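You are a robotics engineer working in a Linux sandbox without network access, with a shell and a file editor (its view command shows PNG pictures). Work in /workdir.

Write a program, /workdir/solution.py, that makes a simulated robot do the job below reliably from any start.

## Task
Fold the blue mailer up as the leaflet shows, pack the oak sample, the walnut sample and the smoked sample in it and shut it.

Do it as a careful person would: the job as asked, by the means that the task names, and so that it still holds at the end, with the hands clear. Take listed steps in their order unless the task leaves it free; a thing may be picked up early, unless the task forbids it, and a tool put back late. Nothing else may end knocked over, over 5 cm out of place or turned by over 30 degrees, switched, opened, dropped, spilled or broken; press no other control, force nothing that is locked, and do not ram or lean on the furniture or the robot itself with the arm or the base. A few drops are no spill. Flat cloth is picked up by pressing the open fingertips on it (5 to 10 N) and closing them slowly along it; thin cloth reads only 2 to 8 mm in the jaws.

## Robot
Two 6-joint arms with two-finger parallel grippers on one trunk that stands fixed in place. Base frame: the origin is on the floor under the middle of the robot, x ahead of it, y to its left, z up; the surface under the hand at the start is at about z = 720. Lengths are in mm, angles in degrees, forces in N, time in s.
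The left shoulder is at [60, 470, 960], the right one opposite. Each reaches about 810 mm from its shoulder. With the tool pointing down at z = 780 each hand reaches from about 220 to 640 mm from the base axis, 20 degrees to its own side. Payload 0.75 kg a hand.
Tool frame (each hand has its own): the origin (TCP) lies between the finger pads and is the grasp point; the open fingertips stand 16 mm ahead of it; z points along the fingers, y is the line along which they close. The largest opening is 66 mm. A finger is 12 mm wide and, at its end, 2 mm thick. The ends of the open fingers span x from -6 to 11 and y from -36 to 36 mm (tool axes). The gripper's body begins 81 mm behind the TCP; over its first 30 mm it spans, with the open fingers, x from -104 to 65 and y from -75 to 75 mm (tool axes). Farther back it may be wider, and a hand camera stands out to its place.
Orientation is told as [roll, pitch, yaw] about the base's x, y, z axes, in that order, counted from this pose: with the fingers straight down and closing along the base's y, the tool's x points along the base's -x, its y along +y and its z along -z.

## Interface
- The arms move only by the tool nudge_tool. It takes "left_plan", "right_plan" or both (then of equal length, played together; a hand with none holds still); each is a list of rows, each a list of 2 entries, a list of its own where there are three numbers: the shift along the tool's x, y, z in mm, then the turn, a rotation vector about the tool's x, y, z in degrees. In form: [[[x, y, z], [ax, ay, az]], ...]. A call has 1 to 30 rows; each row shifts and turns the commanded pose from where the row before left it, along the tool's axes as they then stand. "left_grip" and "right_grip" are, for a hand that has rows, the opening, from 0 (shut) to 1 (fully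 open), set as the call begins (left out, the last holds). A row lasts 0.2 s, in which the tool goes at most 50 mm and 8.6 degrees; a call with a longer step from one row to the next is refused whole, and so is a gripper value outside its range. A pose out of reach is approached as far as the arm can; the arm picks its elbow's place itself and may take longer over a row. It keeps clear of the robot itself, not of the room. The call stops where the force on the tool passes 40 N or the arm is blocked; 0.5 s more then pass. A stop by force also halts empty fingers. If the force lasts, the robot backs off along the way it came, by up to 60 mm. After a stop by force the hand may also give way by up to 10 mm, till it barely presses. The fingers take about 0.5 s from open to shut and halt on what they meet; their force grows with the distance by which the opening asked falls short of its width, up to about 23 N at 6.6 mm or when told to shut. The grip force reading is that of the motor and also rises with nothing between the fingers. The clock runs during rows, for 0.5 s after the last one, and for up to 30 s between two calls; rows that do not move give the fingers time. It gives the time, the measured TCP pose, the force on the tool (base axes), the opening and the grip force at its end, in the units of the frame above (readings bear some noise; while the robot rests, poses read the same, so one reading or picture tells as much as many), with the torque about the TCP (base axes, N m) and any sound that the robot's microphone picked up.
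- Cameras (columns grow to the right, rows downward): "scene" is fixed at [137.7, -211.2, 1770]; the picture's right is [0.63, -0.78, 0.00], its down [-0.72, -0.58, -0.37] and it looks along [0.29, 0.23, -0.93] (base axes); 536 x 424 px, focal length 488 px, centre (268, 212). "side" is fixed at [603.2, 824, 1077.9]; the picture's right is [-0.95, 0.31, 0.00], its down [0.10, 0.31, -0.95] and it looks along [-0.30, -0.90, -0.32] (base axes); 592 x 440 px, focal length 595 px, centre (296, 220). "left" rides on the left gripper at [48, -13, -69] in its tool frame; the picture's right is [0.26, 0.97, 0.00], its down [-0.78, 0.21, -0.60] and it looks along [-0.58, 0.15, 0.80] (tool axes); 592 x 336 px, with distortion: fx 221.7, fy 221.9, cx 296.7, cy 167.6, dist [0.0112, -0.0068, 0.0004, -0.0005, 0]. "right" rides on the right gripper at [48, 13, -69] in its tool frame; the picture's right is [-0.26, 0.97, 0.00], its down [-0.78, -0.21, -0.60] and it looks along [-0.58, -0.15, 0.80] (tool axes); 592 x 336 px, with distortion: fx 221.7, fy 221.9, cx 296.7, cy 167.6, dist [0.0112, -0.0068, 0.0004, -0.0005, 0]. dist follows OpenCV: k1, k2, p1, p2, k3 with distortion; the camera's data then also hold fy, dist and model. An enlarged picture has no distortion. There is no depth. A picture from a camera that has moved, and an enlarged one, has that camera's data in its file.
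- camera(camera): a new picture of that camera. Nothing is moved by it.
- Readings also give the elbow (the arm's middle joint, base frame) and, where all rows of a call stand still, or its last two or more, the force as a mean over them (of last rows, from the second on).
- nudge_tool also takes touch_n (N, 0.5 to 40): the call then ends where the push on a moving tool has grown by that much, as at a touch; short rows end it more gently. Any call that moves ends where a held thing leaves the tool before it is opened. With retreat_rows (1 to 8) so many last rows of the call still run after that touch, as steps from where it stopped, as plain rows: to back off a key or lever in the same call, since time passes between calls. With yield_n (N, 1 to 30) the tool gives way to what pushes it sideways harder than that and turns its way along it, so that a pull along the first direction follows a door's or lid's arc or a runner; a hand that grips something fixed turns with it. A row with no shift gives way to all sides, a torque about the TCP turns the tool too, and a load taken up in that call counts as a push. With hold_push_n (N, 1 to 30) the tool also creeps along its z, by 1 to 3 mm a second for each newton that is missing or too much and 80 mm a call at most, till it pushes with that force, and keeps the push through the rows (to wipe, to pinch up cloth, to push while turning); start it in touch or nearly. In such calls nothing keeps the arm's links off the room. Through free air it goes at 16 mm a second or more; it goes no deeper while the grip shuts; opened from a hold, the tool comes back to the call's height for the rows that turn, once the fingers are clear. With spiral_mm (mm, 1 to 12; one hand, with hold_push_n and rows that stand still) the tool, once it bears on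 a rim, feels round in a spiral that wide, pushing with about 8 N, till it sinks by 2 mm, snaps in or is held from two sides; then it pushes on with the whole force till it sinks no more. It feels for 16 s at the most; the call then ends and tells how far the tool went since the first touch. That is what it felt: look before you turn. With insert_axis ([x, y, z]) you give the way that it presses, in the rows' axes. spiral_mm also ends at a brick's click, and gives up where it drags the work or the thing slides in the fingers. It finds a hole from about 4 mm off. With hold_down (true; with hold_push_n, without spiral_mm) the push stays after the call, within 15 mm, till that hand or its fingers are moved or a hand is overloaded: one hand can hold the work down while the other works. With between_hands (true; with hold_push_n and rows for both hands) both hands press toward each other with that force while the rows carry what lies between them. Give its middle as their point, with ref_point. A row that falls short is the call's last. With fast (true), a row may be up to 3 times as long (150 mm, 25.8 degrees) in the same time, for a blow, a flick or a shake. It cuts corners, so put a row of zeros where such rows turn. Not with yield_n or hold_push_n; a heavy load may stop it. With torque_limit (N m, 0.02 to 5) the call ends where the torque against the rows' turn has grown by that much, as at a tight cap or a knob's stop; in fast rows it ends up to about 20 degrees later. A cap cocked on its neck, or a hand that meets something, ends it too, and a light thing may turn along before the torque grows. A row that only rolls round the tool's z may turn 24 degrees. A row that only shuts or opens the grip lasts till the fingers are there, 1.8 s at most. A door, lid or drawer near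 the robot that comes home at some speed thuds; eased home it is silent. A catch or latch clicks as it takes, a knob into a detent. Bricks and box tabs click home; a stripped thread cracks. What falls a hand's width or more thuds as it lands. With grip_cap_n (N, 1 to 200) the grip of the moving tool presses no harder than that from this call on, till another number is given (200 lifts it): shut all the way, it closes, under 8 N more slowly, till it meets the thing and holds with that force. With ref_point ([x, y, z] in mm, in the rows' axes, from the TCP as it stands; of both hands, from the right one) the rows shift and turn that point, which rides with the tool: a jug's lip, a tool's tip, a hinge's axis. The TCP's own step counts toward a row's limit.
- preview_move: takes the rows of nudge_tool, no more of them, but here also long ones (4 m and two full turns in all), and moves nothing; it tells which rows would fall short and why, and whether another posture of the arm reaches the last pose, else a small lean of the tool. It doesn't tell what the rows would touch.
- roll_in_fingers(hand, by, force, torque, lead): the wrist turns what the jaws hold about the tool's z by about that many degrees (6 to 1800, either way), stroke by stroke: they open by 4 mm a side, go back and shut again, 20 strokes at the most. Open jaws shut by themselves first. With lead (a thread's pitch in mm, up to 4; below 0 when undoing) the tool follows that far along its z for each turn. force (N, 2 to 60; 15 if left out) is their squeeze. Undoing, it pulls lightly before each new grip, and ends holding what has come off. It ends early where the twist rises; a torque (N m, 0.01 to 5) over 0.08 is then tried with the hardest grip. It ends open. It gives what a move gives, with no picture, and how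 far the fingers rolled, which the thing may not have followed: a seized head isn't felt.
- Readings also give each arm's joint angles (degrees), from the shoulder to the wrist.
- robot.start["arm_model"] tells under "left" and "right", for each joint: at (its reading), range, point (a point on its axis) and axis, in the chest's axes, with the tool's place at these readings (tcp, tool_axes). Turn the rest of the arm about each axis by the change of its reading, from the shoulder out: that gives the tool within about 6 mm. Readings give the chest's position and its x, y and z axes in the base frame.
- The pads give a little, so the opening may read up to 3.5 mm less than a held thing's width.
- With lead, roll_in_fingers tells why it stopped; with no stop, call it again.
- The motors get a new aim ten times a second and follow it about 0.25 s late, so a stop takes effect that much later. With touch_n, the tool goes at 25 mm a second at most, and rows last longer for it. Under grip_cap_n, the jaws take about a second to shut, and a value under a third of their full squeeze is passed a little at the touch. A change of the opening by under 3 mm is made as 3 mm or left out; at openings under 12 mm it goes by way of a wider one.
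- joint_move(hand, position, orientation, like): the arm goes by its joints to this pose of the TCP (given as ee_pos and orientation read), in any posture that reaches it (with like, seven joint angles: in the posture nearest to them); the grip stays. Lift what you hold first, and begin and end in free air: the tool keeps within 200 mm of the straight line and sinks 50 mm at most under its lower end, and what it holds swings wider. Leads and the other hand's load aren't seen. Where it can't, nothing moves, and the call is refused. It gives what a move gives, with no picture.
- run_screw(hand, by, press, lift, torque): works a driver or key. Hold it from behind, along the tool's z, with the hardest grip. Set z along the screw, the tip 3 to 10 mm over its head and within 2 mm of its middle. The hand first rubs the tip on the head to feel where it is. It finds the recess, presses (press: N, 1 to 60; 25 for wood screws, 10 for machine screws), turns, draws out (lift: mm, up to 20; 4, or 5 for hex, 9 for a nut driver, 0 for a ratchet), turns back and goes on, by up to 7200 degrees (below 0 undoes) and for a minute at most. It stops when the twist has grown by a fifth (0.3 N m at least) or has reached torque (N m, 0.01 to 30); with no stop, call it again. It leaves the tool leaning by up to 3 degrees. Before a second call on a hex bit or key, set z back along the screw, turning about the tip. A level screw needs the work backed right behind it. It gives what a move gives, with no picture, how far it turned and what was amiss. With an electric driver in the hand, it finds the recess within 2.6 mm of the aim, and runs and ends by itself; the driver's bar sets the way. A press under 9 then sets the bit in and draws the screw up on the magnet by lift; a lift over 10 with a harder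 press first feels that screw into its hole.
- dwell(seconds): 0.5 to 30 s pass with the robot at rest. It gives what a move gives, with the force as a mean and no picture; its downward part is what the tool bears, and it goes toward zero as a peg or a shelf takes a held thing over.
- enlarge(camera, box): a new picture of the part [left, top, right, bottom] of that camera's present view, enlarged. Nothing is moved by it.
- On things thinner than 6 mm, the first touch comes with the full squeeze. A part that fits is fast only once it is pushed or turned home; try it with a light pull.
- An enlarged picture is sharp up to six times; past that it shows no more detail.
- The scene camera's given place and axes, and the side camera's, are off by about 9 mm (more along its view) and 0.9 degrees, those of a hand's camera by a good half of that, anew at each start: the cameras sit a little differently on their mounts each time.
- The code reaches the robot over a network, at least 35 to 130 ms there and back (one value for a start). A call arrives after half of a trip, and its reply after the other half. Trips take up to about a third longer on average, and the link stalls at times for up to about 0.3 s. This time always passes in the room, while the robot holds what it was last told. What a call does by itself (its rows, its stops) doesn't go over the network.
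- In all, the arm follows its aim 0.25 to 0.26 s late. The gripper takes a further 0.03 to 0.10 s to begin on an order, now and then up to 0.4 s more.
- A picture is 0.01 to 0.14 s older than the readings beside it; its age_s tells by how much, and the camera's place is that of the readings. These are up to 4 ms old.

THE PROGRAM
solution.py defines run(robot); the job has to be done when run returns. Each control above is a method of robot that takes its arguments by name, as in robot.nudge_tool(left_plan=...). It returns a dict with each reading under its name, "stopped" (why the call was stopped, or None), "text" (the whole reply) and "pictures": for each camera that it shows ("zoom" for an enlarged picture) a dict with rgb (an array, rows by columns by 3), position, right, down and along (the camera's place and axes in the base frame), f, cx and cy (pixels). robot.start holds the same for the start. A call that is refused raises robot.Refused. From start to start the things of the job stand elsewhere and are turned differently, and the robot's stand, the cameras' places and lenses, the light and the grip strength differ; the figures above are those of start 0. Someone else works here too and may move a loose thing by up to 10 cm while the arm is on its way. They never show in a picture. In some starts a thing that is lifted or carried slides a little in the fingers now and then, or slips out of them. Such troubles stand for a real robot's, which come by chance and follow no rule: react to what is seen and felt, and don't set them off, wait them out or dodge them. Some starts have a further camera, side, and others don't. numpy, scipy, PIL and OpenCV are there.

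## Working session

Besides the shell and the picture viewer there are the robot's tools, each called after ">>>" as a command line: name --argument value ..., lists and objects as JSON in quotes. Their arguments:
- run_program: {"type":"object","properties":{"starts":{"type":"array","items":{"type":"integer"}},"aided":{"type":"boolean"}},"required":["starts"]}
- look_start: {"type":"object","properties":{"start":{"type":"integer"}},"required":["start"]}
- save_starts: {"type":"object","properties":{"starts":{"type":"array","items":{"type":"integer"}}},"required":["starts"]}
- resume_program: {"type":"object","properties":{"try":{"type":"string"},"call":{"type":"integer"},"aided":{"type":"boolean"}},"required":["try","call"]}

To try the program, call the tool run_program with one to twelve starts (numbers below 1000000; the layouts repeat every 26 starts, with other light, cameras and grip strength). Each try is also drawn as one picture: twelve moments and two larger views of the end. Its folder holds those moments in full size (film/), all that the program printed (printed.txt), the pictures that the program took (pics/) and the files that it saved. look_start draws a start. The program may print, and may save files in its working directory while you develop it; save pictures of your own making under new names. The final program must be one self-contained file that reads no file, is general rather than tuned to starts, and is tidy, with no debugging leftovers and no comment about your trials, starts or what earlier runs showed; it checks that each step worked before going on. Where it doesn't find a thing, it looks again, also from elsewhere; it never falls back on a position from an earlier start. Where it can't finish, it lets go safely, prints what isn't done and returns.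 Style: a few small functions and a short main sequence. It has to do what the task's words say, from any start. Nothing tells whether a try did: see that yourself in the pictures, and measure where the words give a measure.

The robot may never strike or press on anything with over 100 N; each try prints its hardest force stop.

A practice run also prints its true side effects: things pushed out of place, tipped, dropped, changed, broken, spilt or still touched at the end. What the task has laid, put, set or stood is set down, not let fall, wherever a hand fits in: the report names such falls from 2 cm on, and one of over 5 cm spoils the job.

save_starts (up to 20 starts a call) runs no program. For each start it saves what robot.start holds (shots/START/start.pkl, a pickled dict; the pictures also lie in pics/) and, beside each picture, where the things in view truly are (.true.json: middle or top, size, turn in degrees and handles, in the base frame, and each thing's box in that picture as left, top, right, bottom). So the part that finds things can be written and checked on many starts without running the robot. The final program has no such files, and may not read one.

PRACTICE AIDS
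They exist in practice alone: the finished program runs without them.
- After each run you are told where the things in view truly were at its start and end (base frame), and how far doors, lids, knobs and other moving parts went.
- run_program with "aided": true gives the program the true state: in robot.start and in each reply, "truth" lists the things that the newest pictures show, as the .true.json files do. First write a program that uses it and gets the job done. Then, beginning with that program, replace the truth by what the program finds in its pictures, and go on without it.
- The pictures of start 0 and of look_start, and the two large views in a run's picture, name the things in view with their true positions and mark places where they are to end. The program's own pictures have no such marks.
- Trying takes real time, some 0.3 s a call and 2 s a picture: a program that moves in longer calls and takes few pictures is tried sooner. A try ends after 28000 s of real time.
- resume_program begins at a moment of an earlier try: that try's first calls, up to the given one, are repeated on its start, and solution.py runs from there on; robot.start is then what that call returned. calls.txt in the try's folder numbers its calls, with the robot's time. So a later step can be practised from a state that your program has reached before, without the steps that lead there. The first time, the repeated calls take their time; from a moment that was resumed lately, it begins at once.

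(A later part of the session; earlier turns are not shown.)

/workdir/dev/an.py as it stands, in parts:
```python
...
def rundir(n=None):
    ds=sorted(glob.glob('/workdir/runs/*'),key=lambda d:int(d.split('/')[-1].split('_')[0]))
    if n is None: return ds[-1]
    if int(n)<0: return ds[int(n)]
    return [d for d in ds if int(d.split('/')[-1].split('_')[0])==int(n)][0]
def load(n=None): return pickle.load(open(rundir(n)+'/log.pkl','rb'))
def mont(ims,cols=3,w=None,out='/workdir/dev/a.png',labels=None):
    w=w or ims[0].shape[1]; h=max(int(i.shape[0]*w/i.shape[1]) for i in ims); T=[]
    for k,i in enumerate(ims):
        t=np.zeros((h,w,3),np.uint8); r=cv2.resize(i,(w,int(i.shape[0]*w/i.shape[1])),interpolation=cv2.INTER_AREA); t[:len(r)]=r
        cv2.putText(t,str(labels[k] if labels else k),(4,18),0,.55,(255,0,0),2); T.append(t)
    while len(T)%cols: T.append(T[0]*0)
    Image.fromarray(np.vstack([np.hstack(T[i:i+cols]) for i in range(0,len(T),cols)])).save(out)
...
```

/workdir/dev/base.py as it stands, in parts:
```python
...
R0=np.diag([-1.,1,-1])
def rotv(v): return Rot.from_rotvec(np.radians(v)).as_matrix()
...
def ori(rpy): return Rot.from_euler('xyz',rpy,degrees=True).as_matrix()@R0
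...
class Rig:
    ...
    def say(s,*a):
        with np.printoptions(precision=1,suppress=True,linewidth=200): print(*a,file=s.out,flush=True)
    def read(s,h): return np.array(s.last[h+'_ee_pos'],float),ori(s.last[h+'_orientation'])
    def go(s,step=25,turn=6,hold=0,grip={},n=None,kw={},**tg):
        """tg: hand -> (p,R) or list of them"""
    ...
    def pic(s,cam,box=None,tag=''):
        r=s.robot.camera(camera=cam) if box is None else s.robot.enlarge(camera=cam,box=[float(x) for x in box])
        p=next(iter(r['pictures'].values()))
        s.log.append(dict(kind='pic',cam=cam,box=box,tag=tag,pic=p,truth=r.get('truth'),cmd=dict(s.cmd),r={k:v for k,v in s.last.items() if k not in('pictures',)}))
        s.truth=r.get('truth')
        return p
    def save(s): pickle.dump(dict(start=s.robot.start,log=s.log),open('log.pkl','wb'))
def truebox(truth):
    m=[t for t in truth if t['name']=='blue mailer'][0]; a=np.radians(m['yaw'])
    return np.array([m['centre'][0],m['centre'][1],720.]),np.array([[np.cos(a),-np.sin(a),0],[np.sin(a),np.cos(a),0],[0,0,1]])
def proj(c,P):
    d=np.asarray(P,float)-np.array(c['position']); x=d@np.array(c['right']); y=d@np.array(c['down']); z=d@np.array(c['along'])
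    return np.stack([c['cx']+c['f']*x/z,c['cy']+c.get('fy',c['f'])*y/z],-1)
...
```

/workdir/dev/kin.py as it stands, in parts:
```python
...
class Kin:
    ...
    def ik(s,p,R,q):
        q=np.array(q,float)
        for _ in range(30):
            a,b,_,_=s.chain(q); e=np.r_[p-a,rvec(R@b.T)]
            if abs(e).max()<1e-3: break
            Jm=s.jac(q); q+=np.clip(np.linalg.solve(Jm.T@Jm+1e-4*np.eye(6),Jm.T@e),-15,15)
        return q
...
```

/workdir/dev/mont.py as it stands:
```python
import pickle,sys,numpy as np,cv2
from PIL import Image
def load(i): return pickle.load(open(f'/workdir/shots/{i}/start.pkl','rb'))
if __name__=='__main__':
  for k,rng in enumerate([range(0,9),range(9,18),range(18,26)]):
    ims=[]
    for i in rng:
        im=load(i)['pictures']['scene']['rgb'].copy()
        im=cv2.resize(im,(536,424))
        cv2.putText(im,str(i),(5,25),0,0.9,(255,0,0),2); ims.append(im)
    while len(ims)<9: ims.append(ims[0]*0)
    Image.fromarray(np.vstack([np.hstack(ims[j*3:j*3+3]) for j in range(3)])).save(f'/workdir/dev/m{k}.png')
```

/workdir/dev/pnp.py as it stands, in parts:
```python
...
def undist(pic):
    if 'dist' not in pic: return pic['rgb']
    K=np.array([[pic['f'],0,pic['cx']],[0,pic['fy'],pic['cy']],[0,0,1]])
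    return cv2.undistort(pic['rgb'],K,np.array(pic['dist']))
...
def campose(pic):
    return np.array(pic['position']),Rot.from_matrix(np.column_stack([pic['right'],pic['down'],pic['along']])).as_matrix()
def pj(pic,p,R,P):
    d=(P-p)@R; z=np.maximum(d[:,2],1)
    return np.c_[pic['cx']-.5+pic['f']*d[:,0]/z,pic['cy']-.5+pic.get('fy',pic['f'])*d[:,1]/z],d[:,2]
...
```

```bash
cd /workdir
cat > dev/e2.py <<'E'
def run(robot):
    g=Rig(robot); c,B=truebox(robot.start['truth'])
    try:
      park={'left':(np.array([350,330,950.]),R0),'right':(np.array([350,-330,950.]),R0)}
      g.go(**park,grip={'left':1,'right':1})
      for h,sg in(('left',1),('right',-1)):
        R=ori([0,0,-60*sg]); p=c+[0,30*sg,50]
        g.go(**{h:(p,R)},hold=1)
        for o in(1,.5,0):
            g.go(**{h:g.cmd[h]},hold=4,grip={h:o}); g.pic(h,[176,50,416,186],tag='tip')
        R=rotv([-25*sg,0,0])@ori([0,0,-90*sg]); p=c+[0,100*sg,60]
        g.go(**{h:(p,R)},hold=1)
        for d in([0,0,1],[0,0,-1],[1,0,0],[-1,0,0],[0,1,0],[0,-1,0]):
            for k in range(3):
                p=p+np.array(d)*15; g.go(**{h:(p,R)},step=5,hold=k==2); g.log[-1]['tag']='slow'+h
        for d in([1,0,0],[-1,0,0],[0,1,0],[0,-1,0],[0,0,1],[0,0,-1]):
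            for k in range(2):
                R=rotv(np.array(d)*6)@R; g.go(**{h:(p,R)},turn=2,hold=k==1); g.log[-1]['tag']='slow'+h
        p[2]=760; g.go(**{h:(p,R)},step=5)
        for k in range(16):
            p=p-[0,0,2.5]; r=g.go(**{h:(p,R)},step=2.5); g.say(p,g.read(h)[0],r[h+'_contact_force'],r[h+'_ft_torque'])
            if r[h+'_contact_force'][2]>22: break
        p[2]=770; g.go(**{h:(p,R)},step=5)
        r=g.go(**{h:(p-[0,0,50],R)},step=5,kw=dict(touch_n=3)); g.say(r['stopped'],g.read(h)[0],r[h+'_contact_force'])
        p=g.read(h)[0]
        for dz in(0,20,20,-20):
            p=p+[0,0,dz]; r=g.go(**{h:(p,R)},step=5); g.say(p,g.read(h)[0],r[h+'_contact_force'])
        g.go(**{h:park[h]})
    finally: g.save()
E
cat dev/base.py dev/e2.py > solution.py
```

```text
(no output)
```

>>> run_program --starts '[14]' --aided true

```text
start 14: the program ran to its end; ended at 148 s after 119 calls; force stops 0; side effects: none; picture: runs/006_start14/film.png
truly, at the start (base frame, mm): blue mailer middle [328.0, -14.0, 721.0], turned -79.0 degrees; oak sample middle [470.0, 301.0, 728.0], turned -158.0 degrees; blue mailer inside top [332.0, -13.0, 723.0], turned -79.0 degrees; walnut sample middle [547.0, 218.0, 728.0], turned -1.0 degrees; smoked sample middle [510.0, -177.0, 728.0], turned 35.0 degrees; blue mailer right outer wall middle [351.0, -131.0, 721.0], turned to -0.0 degrees (shut 90.0, open 0.0); blue mailer right back ear middle [428.0, -104.0, 721.0], turned to 0.0 degrees (shut 90.0, open 0.0); blue mailer right wall top middle [357.0, -164.0, 721.0], turned to -0.0 degrees (shut 90.0, open 0.0); blue mailer right inner wall middle [364.0, -197.0, 721.0], turned to -0.0 degrees (shut 90.0, open 0.0); blue mailer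 right front ear middle [270.0, -135.0, 721.0], turned to -0.0 degrees (shut 90.0, open 0.0); blue mailer right lid wing middle [507.0, -81.0, 721.0], turned to 0.0 degrees (shut 90.0, open 0.0); blue mailer back wall middle [409.0, 2.0, 721.0], turned to -0.0 degrees (shut 90.0, open 0.0); blue mailer lid middle [488.0, 17.0, 721.0], turned to -0.0 degrees (shut 90.0, open 0.0); blue mailer front wall middle [248.0, -30.0, 721.0], turned to 0.0 degrees (shut 90.0, open 0.0); blue mailer left wall top middle [299.0, 136.0, 721.0], turned to -0.0 degrees (shut 90.0, open 0.0); blue mailer left inner wall middle [292.0, 168.0, 721.0], turned to -0.0 degrees (shut 90.0, open 0.0)
truly, at the end (base frame, mm): blue mailer middle [331.0, -14.0, 722.0], turned -79.0 degrees; oak sample middle [470.0, 301.0, 728.0], turned -158.0 degrees; blue mailer inside top [335.0, -13.0, 723.0], turned -79.0 degrees; walnut sample middle [547.0, 218.0, 728.0], turned -1.0 degrees; smoked sample middle [510.0, -177.0, 728.0], turned 35.0 degrees; blue mailer right inner wall middle [367.0, -196.0, 722.0], turned to 0.0 degrees (shut 90.0, open 0.0); brass wing nut middle [348.0, 468.0, 730.0], turned -20.0 degrees; steel collar middle [423.0, 470.0, 725.0], turned 180.0 degrees; blue mailer right wall top middle [361.0, -164.0, 722.0], turned to 0.0 degrees (shut 90.0, open 0.0); blue mailer left inner wall middle [296.0, 169.0, 722.0], turned to 0.0 degrees (shut 90.0, open 0.0); blue mailer right outer wall middle [354.0, -130.0, 722.0], turned to 0.0 degrees (shut 90.0, open 0.0); six-sided core middle [508.0, 535.0, 798.0], turned -90.0 degrees; blue mailer left wall top middle [302.0, 136.0, 722.0], turned to 0.0 degrees (shut 90.0, open 0.0); blue mailer right front ear middle [273.0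, -135.0, 722.0], turned to 0.1 degrees (shut 90.0, open 0.0); end disc middle [348.0, 540.0, 726.0], turned -180.0 degrees; end disc middle [423.0, 540.0, 726.0], turned -180.0 degrees
truly, parts that move: blue mailer right outer wall turns from 90 (shut) to 0 (open) degrees: -0 at the start, -0 to 0.1 on the way, 0 at the end; blue mailer right back ear turns from 90 (shut) to 0 (open) degrees: 0 at the start, 0 to 0.1 on the way, 0.1 at the end; blue mailer right wall top turns from 90 (shut) to 0 (open) degrees: -0 at the start, -0 to -0 on the way, 0 at the end; blue mailer right inner wall turns from 90 (shut) to 0 (open) degrees: -0 at the start, -0 to -0 on the way, 0 at the end; blue mailer right front ear turns from 90 (shut) to 0 (open) degrees: -0 at the start, -0 to 0.1 on the way, 0.1 at the end; blue mailer right lid wing turns from 90 (shut) to 0 (open) degrees: 0 at the start, 0 to 0.1 on the way, 0.1 at the end; blue mailer back wall turns from 90 (shut) to 0 (open) degrees: -0 at the start, -0 to -0 on the way, -0 at the end; blue mailer lid turns from 90 (shut) to 0 (open) degrees: -0 at the start, -0 to -0 on the way, 0 at the end
```

```bash
cd /workdir/dev; python3 - <<'E'
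from kin import *
print(open(rundir()+'/log.txt').read())
d=load(); np.set_printoptions(precision=2)
for h in('left',):
    K=Kin(d['start']['arm_model'][h]); qp=None
    for e in d['log']:
        if e.get('tag')=='slow'+h:
            q=K.ik(np.array(e['r'][h+'_ee_pos']),ori(e['r'][h+'_orientation']),np.array(e['r'][h+'_joint angles'])[J]); qc=K.ik(*e['cmd'][h],q)
            if qp is not None: print('dq',(qc-qp).round(1),'lag',q-qc)
            qp=qc
mont([e['pic']['rgb'] for e in d['log'] if e['kind']=='pic'],3,500)
E
```

```text
[328.   86.  757.5] [325.9  85.9 760.4] [-4.2, 4.6, 4.1] [0.03, 0.11, 0.03]
[328.  86. 755.] [326.1  85.4 758.4] [-4.2, 3.6, 4.5] [0.05, 0.12, -0.02]
[328.   86.  752.5] [326.5  85.1 755.7] [-5.0, 4.4, 3.3] [0.07, 0.13, 0.0]
[328.  86. 750.] [326.6  85.2 752.9] [-3.5, 3.8, 4.6] [0.02, 0.11, -0.01]
[328.   86.  747.5] [327.   85.1 750.9] [-3.1, 2.1, 4.3] [0.04, 0.08, 0.01]
[328.  86. 745.] [326.6  85.4 747.7] [-4.6, 3.4, 4.4] [0.06, 0.1, 0.01]
[328.   86.  742.5] [327.5  84.6 745.8] [-3.2, 1.7, 4.2] [0.07, 0.13, -0.04]
[328.  86. 740.] [327.3  84.8 743.9] [-4.2, 4.7, 7.3] [0.07, 0.12, -0.02]
[328.   86.  737.5] [328.   83.7 743.9] [-5.4, 7.1, 11.8] [0.11, 0.17, 0.0]
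[328.  86. 735.] [328.5  82.5 744. ] [-6.8, 7.8, 13.3] [0.03, -0.01, 0.07]
[328.   86.  732.5] [329.2  81.5 743.7] [-6.7, 8.0, 17.8] [0.18, 0.14, -0.07]
[328.  86. 730.] [330.   80.9 743.9] [-5.8, 7.4, 19.8] [0.23, 0.17, 0.03]
[328.   86.  727.5] [330.7  79.9 743.8] [-7.0, 10.2, 22.3] [0.21, 0.18, 0.0]
STOP stopped in row 4 (left hand): the force on the tool changed by as much as was asked; the commanded pose now lies on the row's line, as far along as the tool got
stopped in row 4 (left hand): the force on the tool changed by as much as was asked; the commanded pose now lies on the row's line, as far along as the tool got [327.1  85.1 761.7] [2.0, -3.0, -4.4]
[327.1  85.1 761.7] [326.6  85.4 761.5] [3.7, -4.8, -3.2]
[327.1  85.1 781.7] [326.1  85.9 779.6] [4.2, -5.9, -6.1]
[327.1  85.1 801.7] [327.   86.9 798.5] [3.5, -3.3, -5.0]
[327.1  85.1 781.7] [329.3  83.8 790.2] [-0.3, 0.4, 4.8]
[ 328.  -114.   757.5] [ 331.3 -113.5  760.5] [0.4, 0.0, 2.8] [-0.01, 0.13, 0.06]
[ 328. -114.  755.] [ 331.2 -113.8  757.2] [0.1, -1.4, 3.8] [-0.02, 0.13, 0.01]
[ 328.  -114.   752.5] [ 330.4 -113.9  754.3] [-0.7, -1.9, 4.1] [-0.07, 0.12, 0.0]
[ 328. -114.  750.] [ 330.2 -114.   752.1] [-1.5, -2.9, 4.8] [-0.04, 0.08, 0.05]
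[ 328.  -114.   747.5] [ 329.7 -114.3  749.4] [-1.7, -2.5, 3.1] [-0.04, 0.12, 0.07]
[ 328. -114.  745.] [ 329.4 -114.8  746.3] [-3.1, -3.2, 4.4] [-0.05, 0.14, 0.04]
[ 328.  -114.   742.5] [ 329.4 -114.7  744.1] [-2.7, -3.8, 5.0] [0.01, 0.1, 0.03]
[ 328. -114.  740.] [ 329.5 -114.6  742.3] [-2.7, -3.0, 4.1] [0.01, 0.11, 0.01]
[ 328.  -114.   737.5] [ 329.8 -113.7  742. ] [-4.6, -6.1, 10.1] [-0.12, 0.13, 0.05]
[ 328. -114.  735.] [ 330.2 -113.   741.8] [-5.6, -7.6, 13.6] [-0.12, 0.15, 0.04]
[ 328.  -114.   732.5] [ 331.2 -111.5  741.9] [-5.9, -9.0, 18.6] [-0.16, 0.18, 0.04]
[ 328. -114.  730.] [ 331.9 -110.3  741.6] [-7.9, -10.0, 22.0] [-0.2, 0.21, 0.05]
[ 328.  -114.   727.5] [ 332.9 -108.7  741.5] [-8.1, -11.4, 25.6] [-0.2, 0.24, 0.01]
STOP stopped in row 4 (right hand): the force on the tool changed by as much as was asked; the commanded pose now lies on the row's line, as far along as the tool got
stopped in row 4 (right hand): the force on the tool changed by as much as was asked; the commanded pose now lies on the row's line, as far along as the tool got [ 327.  -114.8  759.4] [0.5, 0.4, -6.1]
[ 327.  -114.8  759.4] [ 329.  -114.7  759.3] [5.9, 5.2, -4.5]
[ 327.  -114.8  779.4] [ 329.2 -115.   779.4] [5.1, 6.3, -5.6]
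[ 327.  -114.8  799.4] [ 327.8 -116.2  797.6] [3.0, 3.0, -6.2]
[ 327.  -114.8  779.4] [ 330.3 -113.3  788.5] [0.4, -0.8, 3.7]

dq [-0.  -2.  -0.2 -2.2  1.8  2.6] lag [ 0.26  0.72  0.06 -0.13 -0.4  -0.05]
dq [-0.  -1.9 -0.4 -2.   1.9  2.4] lag [ 0.29  0.8   0.47 -0.32 -0.5   0.27]
dq [ 0.   1.9  0.4  2.  -1.9 -2.4] lag [ 0.25 -0.63  0.16 -0.51 -0.25  0.8 ]
dq [ 0.   2.   0.2  2.2 -1.8 -2.6] lag [ 0.27 -0.62 -0.16 -0.7  -0.09  0.98]
dq [ 0.   2.1  0.1  2.5 -1.7 -2.8] lag [ 0.24 -0.55 -0.16 -0.58 -0.07  0.66]
dq [-1.6  1.3 -2.6 -1.1  1.7 -0. ] lag [ 0.28 -0.56  0.17 -0.56  0.07  0.5 ]
dq [-1.5  1.3 -2.7 -1.1  1.7  0. ] lag [ 0.31 -0.49  0.23 -0.34  0.07  0.48]
dq [-1.4  1.4 -2.9 -1.1  1.8  0.1] lag [ 0.29 -0.31  0.13 -0.38  0.1   0.54]
dq [ 1.4 -1.4  2.9  1.1 -1.8 -0.1] lag [-0.23  0.98 -0.64 -0.77  0.32  0.54]
dq [ 1.5 -1.3  2.7  1.1 -1.7 -0. ] lag [-0.16  0.87 -0.64 -0.77  0.28  0.37]
dq [ 1.6 -1.3  2.6  1.1 -1.7  0. ] lag [-0.1   0.84 -0.44 -0.67  0.03  0.3 ]
dq [-1.5 -1.4  2.8  2.1 -0.5 -3.6] lag [ 0.4   0.8  -0.45 -0.76  0.08  0.77]
dq [-1.5 -1.3  2.6  2.1 -0.4 -3.6] lag [ 0.29  0.7  -0.42 -0.62  0.19  0.65]
dq [-1.6 -1.2  2.5  2.  -0.3 -3.7] lag [ 0.37  0.64 -0.35 -0.46  0.02  0.58]
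dq [ 1.6  1.2 -2.5 -2.   0.3  3.7] lag [-0.07 -0.6   0.18 -0.67  0.03  0.47]
dq [ 1.5  1.3 -2.6 -2.1  0.4  3.6] lag [-0.1  -0.63  0.41 -0.39 -0.06  0.04]
dq [ 1.5  1.4 -2.8 -2.1  0.5  3.6] lag [-0.19 -0.56  0.3  -0.49 -0.08  0.06]
dq [  1.8   0.8  -3.8 -14.6   4.4  15.1] lag [-0.19 -0.57  0.34 -0.39 -0.19  0.1 ]
dq [  1.7   1.3  -4.2 -10.3   5.9  10.7] lag [-0.28 -0.63  0.65 -0.14 -0.42 -0.07]
dq [ -1.7  -1.3   4.2  10.3  -5.9 -10.7] lag [ 0.25  0.7  -0.56 -0.57  0.46  0.7 ]
dq [ -1.8  -0.8   3.8  14.6  -4.4 -15.1] lag [ 0.29  0.9  -0.78 -1.5   0.5   1.38]
dq [-1.9  1.8 -3.3  1.6  7.2 -0.1] lag [ 0.36 -0.58  0.05 -0.71  0.31  0.39]
dq [-1.8  2.1 -3.5  1.2  7.1  0.5] lag [ 0.19 -0.39  0.2  -0.01  0.06 -0.26]
dq [ 1.8 -2.1  3.5 -1.2 -7.1 -0.5] lag [-0.37  0.78 -0.36  0.08  0.23  0.04]
dq [ 1.9 -1.8  3.3 -1.6 -7.2  0.1] lag [-0.31  0.82 -0.44  0.14  0.28 -0.06]
dq [ 1.  -0.7  1.4 -1.4 -3.3  7.4] lag [-0.23  0.8  -0.38 -0.24  0.17 -0.19]
dq [ 1.1 -0.6  1.1 -2.9 -3.1  9. ] lag [-0.35  0.72 -0.24  0.56  0.07 -1.21]
dq [-1.1  0.6 -1.1  2.9  3.1 -9. ] lag [ 0.14  0.18  0.39  0.21 -0.22 -0.38]
dq [-1.   0.7 -1.4  1.4  3.3 -7.4] lag [ 0.21 -0.45  0.55  0.39 -0.36 -0.27]
```

View /workdir/dev/a.png

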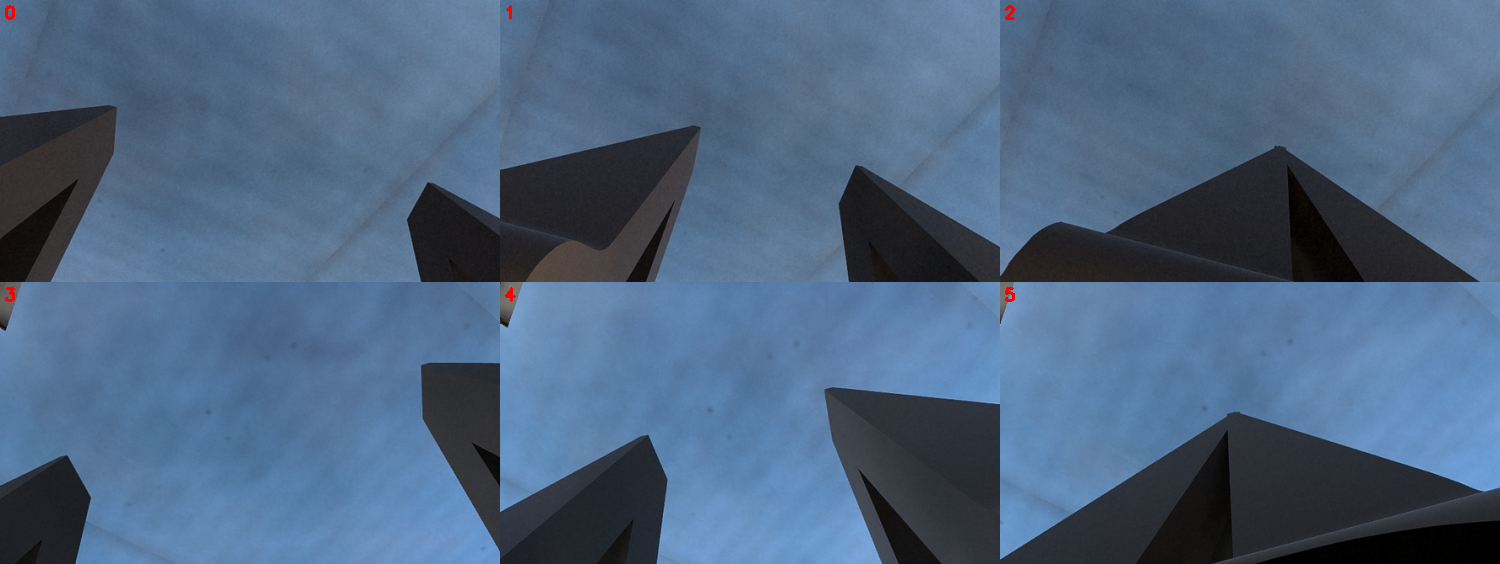

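```bash
cd /workdir/dev
python3 - <<'E'
from pnp import *
from mont import load as shot
np.set_printoptions(precision=2)
def corner(pic,q,dirn,rad):
    im=undist(pic).astype(np.float32)[...,2]; 
    x0,y0=int(q[0]-rad),int(q[1]-rad); x0=max(x0,0); y0=max(y0,0); sub=cv2.resize(cv2.GaussianBlur(im,(0,0),.5)[y0:y0+2*rad,x0:x0+2*rad],None,fx=4,fy=4)
    th,_=cv2.threshold(sub.astype(np.uint8),0,255,cv2.THRESH_OTSU); lab,n=ndi.label(sub<th); k=np.bincount(lab.ravel())[1:].argmax()+1
    yy,xx=np.nonzero(lab==k); s=xx*dirn[0]+yy*dirn[1]; m=s>s.max()-1.5
    return np.array([x0+(xx[m].mean()+.5)/4-.5,y0+(yy[m].mean()+.5)/4-.5])
def toolcam(pic,r,h):
    p,R=campose(pic); tp,tR=np.array(r[h+'_ee_pos']),ori(r[h+'_orientation']); return tR.T@(p-tp),tR.T@R
d=load(6)
for h in('left','right'):
    E=[e for e in d['log'] if e['kind']=='pic' and e['cam']==h][:2]; obs=[]
    for e in E:
        p,R=toolcam(e['pic'],e['r'],h); w=e['r'][h+'_width']
        for sg in(-1,1):
            q,_=pj(e['pic'],p,R,np.array([[6,sg*w/2,16.]])); obs.append((e['pic'],p,R,sg,w,corner(e['pic'],q[0],(-sg*.6,-.8),70)))
    f=lambda x:np.ravel([pj(pic,p,rotv(x[4:])@R,np.array([[x[0],x[1]+sg*(w/2+x[3]),x[2]]]))[0][0]-o for pic,p,R,sg,w,o in obs])
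    s=least_squares(lambda x:np.r_[f(x),x[4:]],[6,0,16,0,0,0,0]); print(h,p,s.x,f(s.x),[o[4] for o in obs])
    print(R)
for h in('left','right'):
  X=[]
  for i in range(26):
    r=shot(i); pic=r['pictures'][h]; p,R=toolcam(pic,r,h); w=r[h+'_width']; obs=[]
    for sg in(-1,1):
        q,_=pj(pic,p,R,np.array([[6,sg*w/2,16.]])); obs.append((sg,corner(pic,q[0],(-sg*.6,-.8),22)))
    f=lambda x:np.ravel([pj(pic,p,R,np.array([[x[0],x[1]+sg*(w/2-.5),x[2]]]))[0][0]-o for sg,o in obs])
    s=least_squares(f,[6,0,16]); 
    if abs(s.fun).max()<1.2: X.append(s.x)
  X=np.array(X); print(h,len(X),np.median(X,0),X.mean(0),X.std(0))
E
```

```text
left [ 47.67 -11.38 -68.51] [10.33  5.86 18.71  0.1  -0.69  0.03 -0.26] [ 0.23  0.8   0.23  1.05 -0.25 -0.81 -0.2  -1.04] [66.0, 66.0, 33.0, 33.0]
[[ 0.26 -0.78 -0.58]
 [ 0.97  0.2   0.15]
 [-0.   -0.6   0.8 ]]
right [ 47.73  12.3  -68.75] [16.37  1.21  9.83  0.   -0.36  0.    0.06] [ 0.15 -0.07  0.04 -0.33 -0.19 -0.15  0.    0.55] [66.0, 66.0, 33.0, 33.0]
[[-0.26 -0.78 -0.58]
 [ 0.97 -0.21 -0.15]
 [ 0.   -0.6   0.8 ]]
left 17 [ 8.24 -0.48 16.4 ] [ 8.46 -0.52 16.61] [4.83 3.52 5.81]
right 19 [ 9.46  1.27 14.93] [ 9.4   1.19 15.22] [4.94 2.58 8.26]
```

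```bash
cd /workdir/dev; python3 - <<'E'
from pnp import *
from mont import load as shot
# rectify scene pictures on two planes to read table edge / leaflet foot, and triangulate the beam's edge
ims=[]
for i in (1,3,7,12,14,16,2,10):
    pic=shot(i)['pictures']['scene']
    yy,xx=np.meshgrid(np.arange(600,-600,-3.),np.arange(900,0,-3.)); P=np.dstack([xx,yy,xx*0+720]); q=proj(pic,P).astype(np.float32)
    im=cv2.remap(pic['rgb'],q[...,0],q[...,1],cv2.INTER_LINEAR)
    for x in range(100,900,100): cv2.line(im,(195,(900-x)//3),(205,(900-x)//3),(255,0,0))
    ims.append(im)
mont(ims,4,labels=[1,3,7,12,14,16,2,10])
E
```

```text
(no output)
```

View /workdir/dev/a.png

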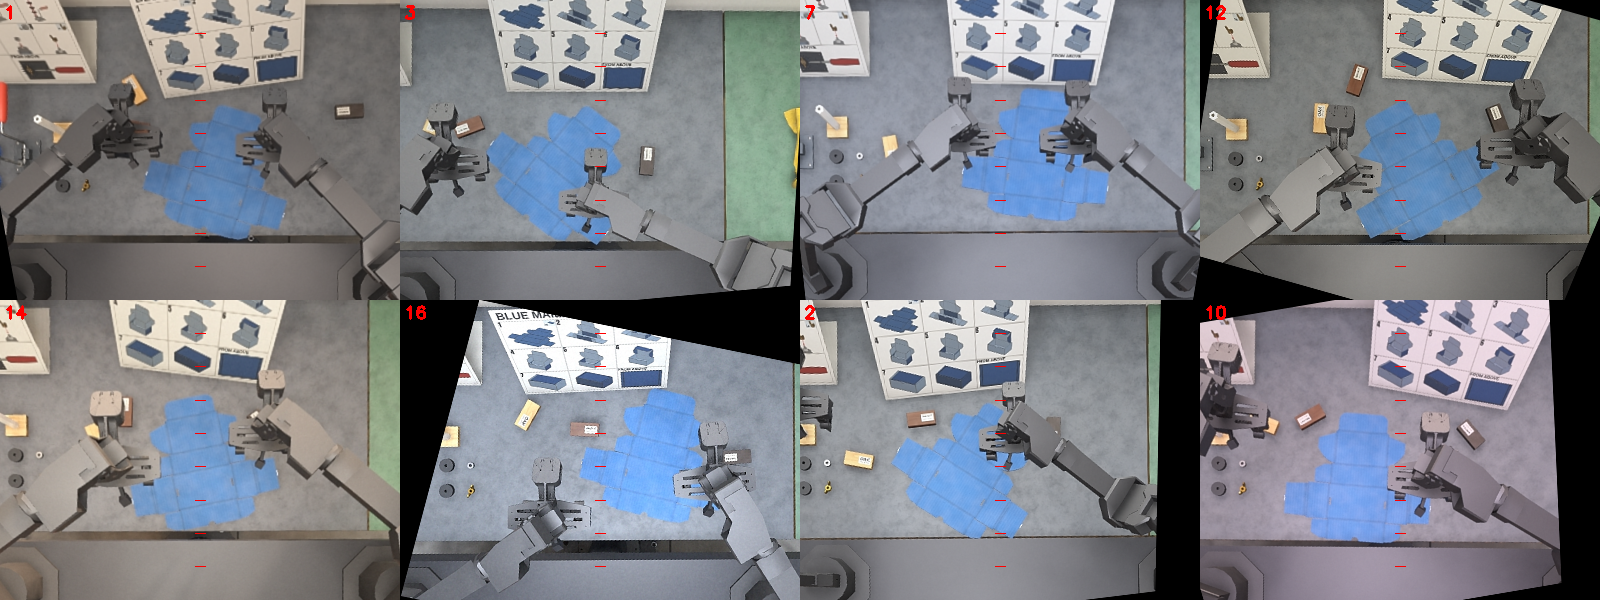

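```bash
cd /workdir
python3 - <<'E'
import sys; sys.path.insert(0,'dev')
from an import *
d=load(5)
for e in d['log']:
    if e['kind']=='move':
        t=[l for l in e['r']['text'].split('\n') if not l.startswith(('left_','right_','chest','clock','left joints','right joints'))]
        if t: print(t, e['r']['stopped'], [k for k in e['r'] if not k.startswith(('left_','right_','chest'))])
E
mkdir -p src; cat > src/a_geometry.py <<'E'
"""Fold the blue mailer as its leaflet shows, pack the three wood samples and shut it.

Lengths are in mm, angles in degrees, poses are 4 x 4 matrices. The mailer's frame lies on
the table under the middle of its floor: u to the right, v toward the lid, w up.
"""
import cv2
import numpy as np
from scipy import ndimage
from scipy.optimize import least_squares
from scipy.spatial.transform import Rotation

TABLE = 720.0
CARD = 3.0
HANDS = {"left": -1, "right": 1}


class Trouble(Exception):
    """A step that did not work."""


# ---------------------------------------------------------------- geometry

def unit(vector):
    vector = np.asarray(vector, float)
    return vector / np.linalg.norm(vector)


def turn(vector):
    """The rotation matrix of a rotation vector in degrees."""
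    return cv2.Rodrigues(np.radians(np.asarray(vector, float)))[0]


def turn_vector(matrix):
    return np.degrees(Rotation.from_matrix(matrix[:3, :3]).as_rotvec())


def pose(position=(0, 0, 0), rotation=np.eye(3)):
    matrix = np.eye(4)
    matrix[:3, :3], matrix[:3, 3] = rotation, position
    return matrix


def flat_pose(x, y, yaw, z=TABLE):
    return pose((x, y, z), turn((0, 0, yaw)))


def yaw_of(matrix):
    return np.degrees(np.arctan2(matrix[1, 0], matrix[0, 0]))


def hinge(point, axis, angle):
    rotation = turn(np.asarray(axis) * angle)
    return pose(point - rotation @ point, rotation)


def inverse(matrix):
    return np.linalg.inv(matrix)


def carry(matrix, points):
    return np.asarray(points, float) @ matrix[:3, :3].T + matrix[:3, 3]


def between(a, b, share):
    swing = turn_vector(a[:3, :3].T @ b[:3, :3])
    return pose(a[:3, 3] + (b[:3, 3] - a[:3, 3]) * share, a[:3, :3] @ turn(swing * share))


def gap(a, b):
    """Distance and angle between two poses."""
    return np.linalg.norm(a[:3, 3] - b[:3, 3]), np.linalg.norm(turn_vector(a[:3, :3].T @ b[:3, :3]))


def wrap(angle, period=360):
    return (angle + period / 2) % period - period / 2

E
cat > src/b_arms.py <<'E'

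# ---------------------------------------------------------------- the arms

TIP = pose((2.5, 0, 16))                                # middle of the fingertips' edge, from the TCP
JOINTS = [0, 1, 3, 4, 5, 6]                             # the readings that are real joints
FRICTION = np.array([0.25, 0.68, 0.42, 0.2, 0.25, 0.2])  # how far each joint trails its command
OPENING = 66.0


class Arm:
    """One arm's model. Poses are those of the fingertips as they truly stand."""

    def __init__(self, name, start):
        model, chest = start["arm_model"][name], np.array(start["chest position"])
        self.name = name
        self.rest = np.array(model["at"])[JOINTS]
        self.limits = np.array(model["range"])[JOINTS]
        self.points = np.array(model["point"])[JOINTS] + chest
        self.axes = [unit(axis) for axis in np.array(model["axis"])[JOINTS]]
        tool_axes = Rotation.from_matrix(np.array(model["tool_axes"]).T).as_matrix()
        self.tool = pose(model["tcp"] + chest, tool_axes)
        self.offset = np.zeros(6)                       # true minus read joint angles
        self.lag = np.array([FRICTION, -FRICTION])      # read minus commanded, going down and going up
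        self.read(start)
        self.mount = inverse(self.chain(self.joints)[0]) @ camera_pose(start["pictures"][name])
        self.adopt()

    def chain(self, joints):
        """The TCP's pose and the joints' points and axes."""
        motion, points, axes = np.eye(4), [], []
        for point, axis, angle in zip(self.points, self.axes, joints - self.rest):
            points.append(carry(motion, point))
            axes.append(motion[:3, :3] @ axis)
            motion = motion @ hinge(point, axis, angle)
        return motion @ self.tool, np.array(points), np.array(axes)

    def solve(self, target, joints):
        """The joint angles near the given ones that put the TCP at the target, or None."""
        joints = np.array(joints, float)
        for _ in range(40):
            now, points, axes = self.chain(joints)
            error = np.r_[target[:3, 3] - now[:3, 3], turn_vector(target[:3, :3] @ now[:3, :3].T)]
            if np.abs(error).max() < 0.01:
                return joints
            jacobian = np.vstack([np.radians(np.cross(axes, now[:3, 3] - points).T), axes.T])
            step = np.linalg.solve(jacobian.T @ jacobian + 1e-4 * np.eye(6), jacobian.T @ error)
            joints += step * min(1, 15 / np.abs(step).max())
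        return None

    def joints_for(self, tip, near):
        joints = self.solve(tip @ inverse(TIP), near + self.offset)
        if joints is None:
            return None
        joints -= self.offset
        inside = (joints > self.limits[:, 0] + 2) & (joints < self.limits[:, 1] - 2)
        return joints if inside.all() and joints[2] > 18 else None

    def read(self, reply):
        angles = reply[self.name + "_orientation"]
        rotation = Rotation.from_euler("xyz", angles, degrees=True).as_matrix() @ np.diag([-1, 1, -1])
        coarse = np.array(reply[self.name + "_joint angles"])[JOINTS]
        fine = self.solve(pose(reply[self.name + "_ee_pos"], rotation), coarse)
        self.joints = coarse if fine is None or np.abs(fine - coarse).max() > 0.3 else fine
        self.width = reply[self.name + "_width"]
        self.force = np.array(reply[self.name + "_contact_force"])

    def adopt(self):
        """Take the place where the arm stands as its goal and its command."""
        self.goal, self.command, self.drive = self.joints.copy(), self.joints.copy(), np.zeros(6)

    def tip(self, joints=None):
        return self.chain((self.joints if joints is None else joints) + self.offset)[0] @ TIP

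    def aim(self):
        return self.tip(self.goal)

    def row_to(self, joints):
        """The row that brings the joints there, leading each by what its friction holds back."""
        self.drive = np.clip(self.drive + (joints - self.goal) / 0.06, -1, 1)
        share = (self.drive + 1) / 2
        command = joints - (self.lag[0] * (1 - share) + self.lag[1] * share)
        step = inverse(self.chain(self.command)[0]) @ self.chain(command)[0]
        self.goal, self.command = joints, command
        return [step[:3, 3].tolist(), turn_vector(step).tolist()]

    def correct(self):
        """Learn from what the joints, at rest in free air, miss of their goal."""
        for joint, miss in enumerate(np.clip(self.goal - self.joints, -1, 1)):
            if abs(miss) > 0.03:
                if miss * self.drive[joint] > 0 or abs(self.drive[joint]) == 1:
                    self.lag[int(self.drive[joint] > 0), joint] -= miss * 0.8
                self.drive[joint] = np.sign(miss)
        self.lag[0] = np.maximum(self.lag[0], self.lag[1] + 0.05)


class Rig:
    """The robot: moves its fingertips along paths and takes pictures."""

    def __init__(self, robot):
        self.robot = robot
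        self.arms = {name: Arm(name, robot.start) for name in HANDS}
        self.heard = ""

    def send(self, rows, grips):
        count = max(len(own) for own in rows.values())
        for first in range(0, count, 30):
            arguments = {name + "_plan": own[first:first + 30] for name, own in rows.items()}
            arguments.update({name + "_grip": width / OPENING for name, width in grips.items()})
            self.take(self.robot.nudge_tool(**arguments))

    def take(self, reply):
        self.heard += reply["text"]
        for arm in self.arms.values():
            arm.read(reply)
        if reply["stopped"]:
            for arm in self.arms.values():
                arm.adopt()
            raise Trouble(reply["stopped"])

    def move(self, paths, speed=20.0, grips=None):
        """Take each hand through its poses, all hands in step; speed is in mm a row."""
        paths = {name: np.reshape(path, (-1, 4, 4)) for name, path in paths.items()}
        tracks = {name: [self.arms[name].goal] for name in paths}
        last = {name: self.arms[name].aim() for name in paths}
        for index in range(max(len(path) for path in paths.values())):
            goals = {name: path[min(index, len(path) - 1)] for name, path in paths.items()}
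            gaps = np.array([gap(last[name], goals[name]) for name in paths])
            count = int(np.ceil(max(gaps[:, 0].max() / speed, gaps[:, 1].max() / min(5, speed / 2), 0.5)))
            for name, track in tracks.items():
                for step in range(1, count + 1):
                    track.append(self.arms[name].joints_for(between(last[name], goals[name], step / count), track[-1]))
                    if track[-1] is None:
                        raise Trouble(f"the {name} hand cannot reach {goals[name][:3, 3].round()}")
            last = goals
        self.send({name: [self.arms[name].row_to(joints) for joints in track[1:]]
                   for name, track in tracks.items()}, grips or {})

    def grip(self, widths, rows=3):
        self.send({name: [[[0, 0, 0], [0, 0, 0]]] * rows for name in widths}, widths)

    def settle(self, *names, within=0.7):
        """Bring hands that are in free air exactly to their goals."""
        for _ in range(4):
            off = [self.arms[name] for name in names if gap(self.arms[name].tip(), self.arms[name].aim())[0] > within]
            if not off:
                return
            for arm in off:
                arm.correct()
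            self.send({arm.name: [arm.row_to(arm.goal)] for arm in off}, {})

    def picture(self, camera, box=None):
        if box is None:
            reply = self.robot.camera(camera=camera)
        else:
            reply = self.robot.enlarge(camera=camera, box=[float(edge) for edge in box])
        return next(iter(reply["pictures"].values()))


def camera_pose(picture):
    axes = np.column_stack([picture["right"], picture["down"], picture["along"]])
    return pose(picture["position"], Rotation.from_matrix(axes).as_matrix())

E
```

```text
['left hand out of reach, approached as far as the arm can: row 8 (row 8: joint 2 at its end (1 is at the shoulder); short by 9.0 mm and 2.0 degrees)'] None ['stopped', 'text', 'clock', 'left hand out of reach, approached as far as the arm can', "left joints allow a turn about the tool's z of", 'truth']
```

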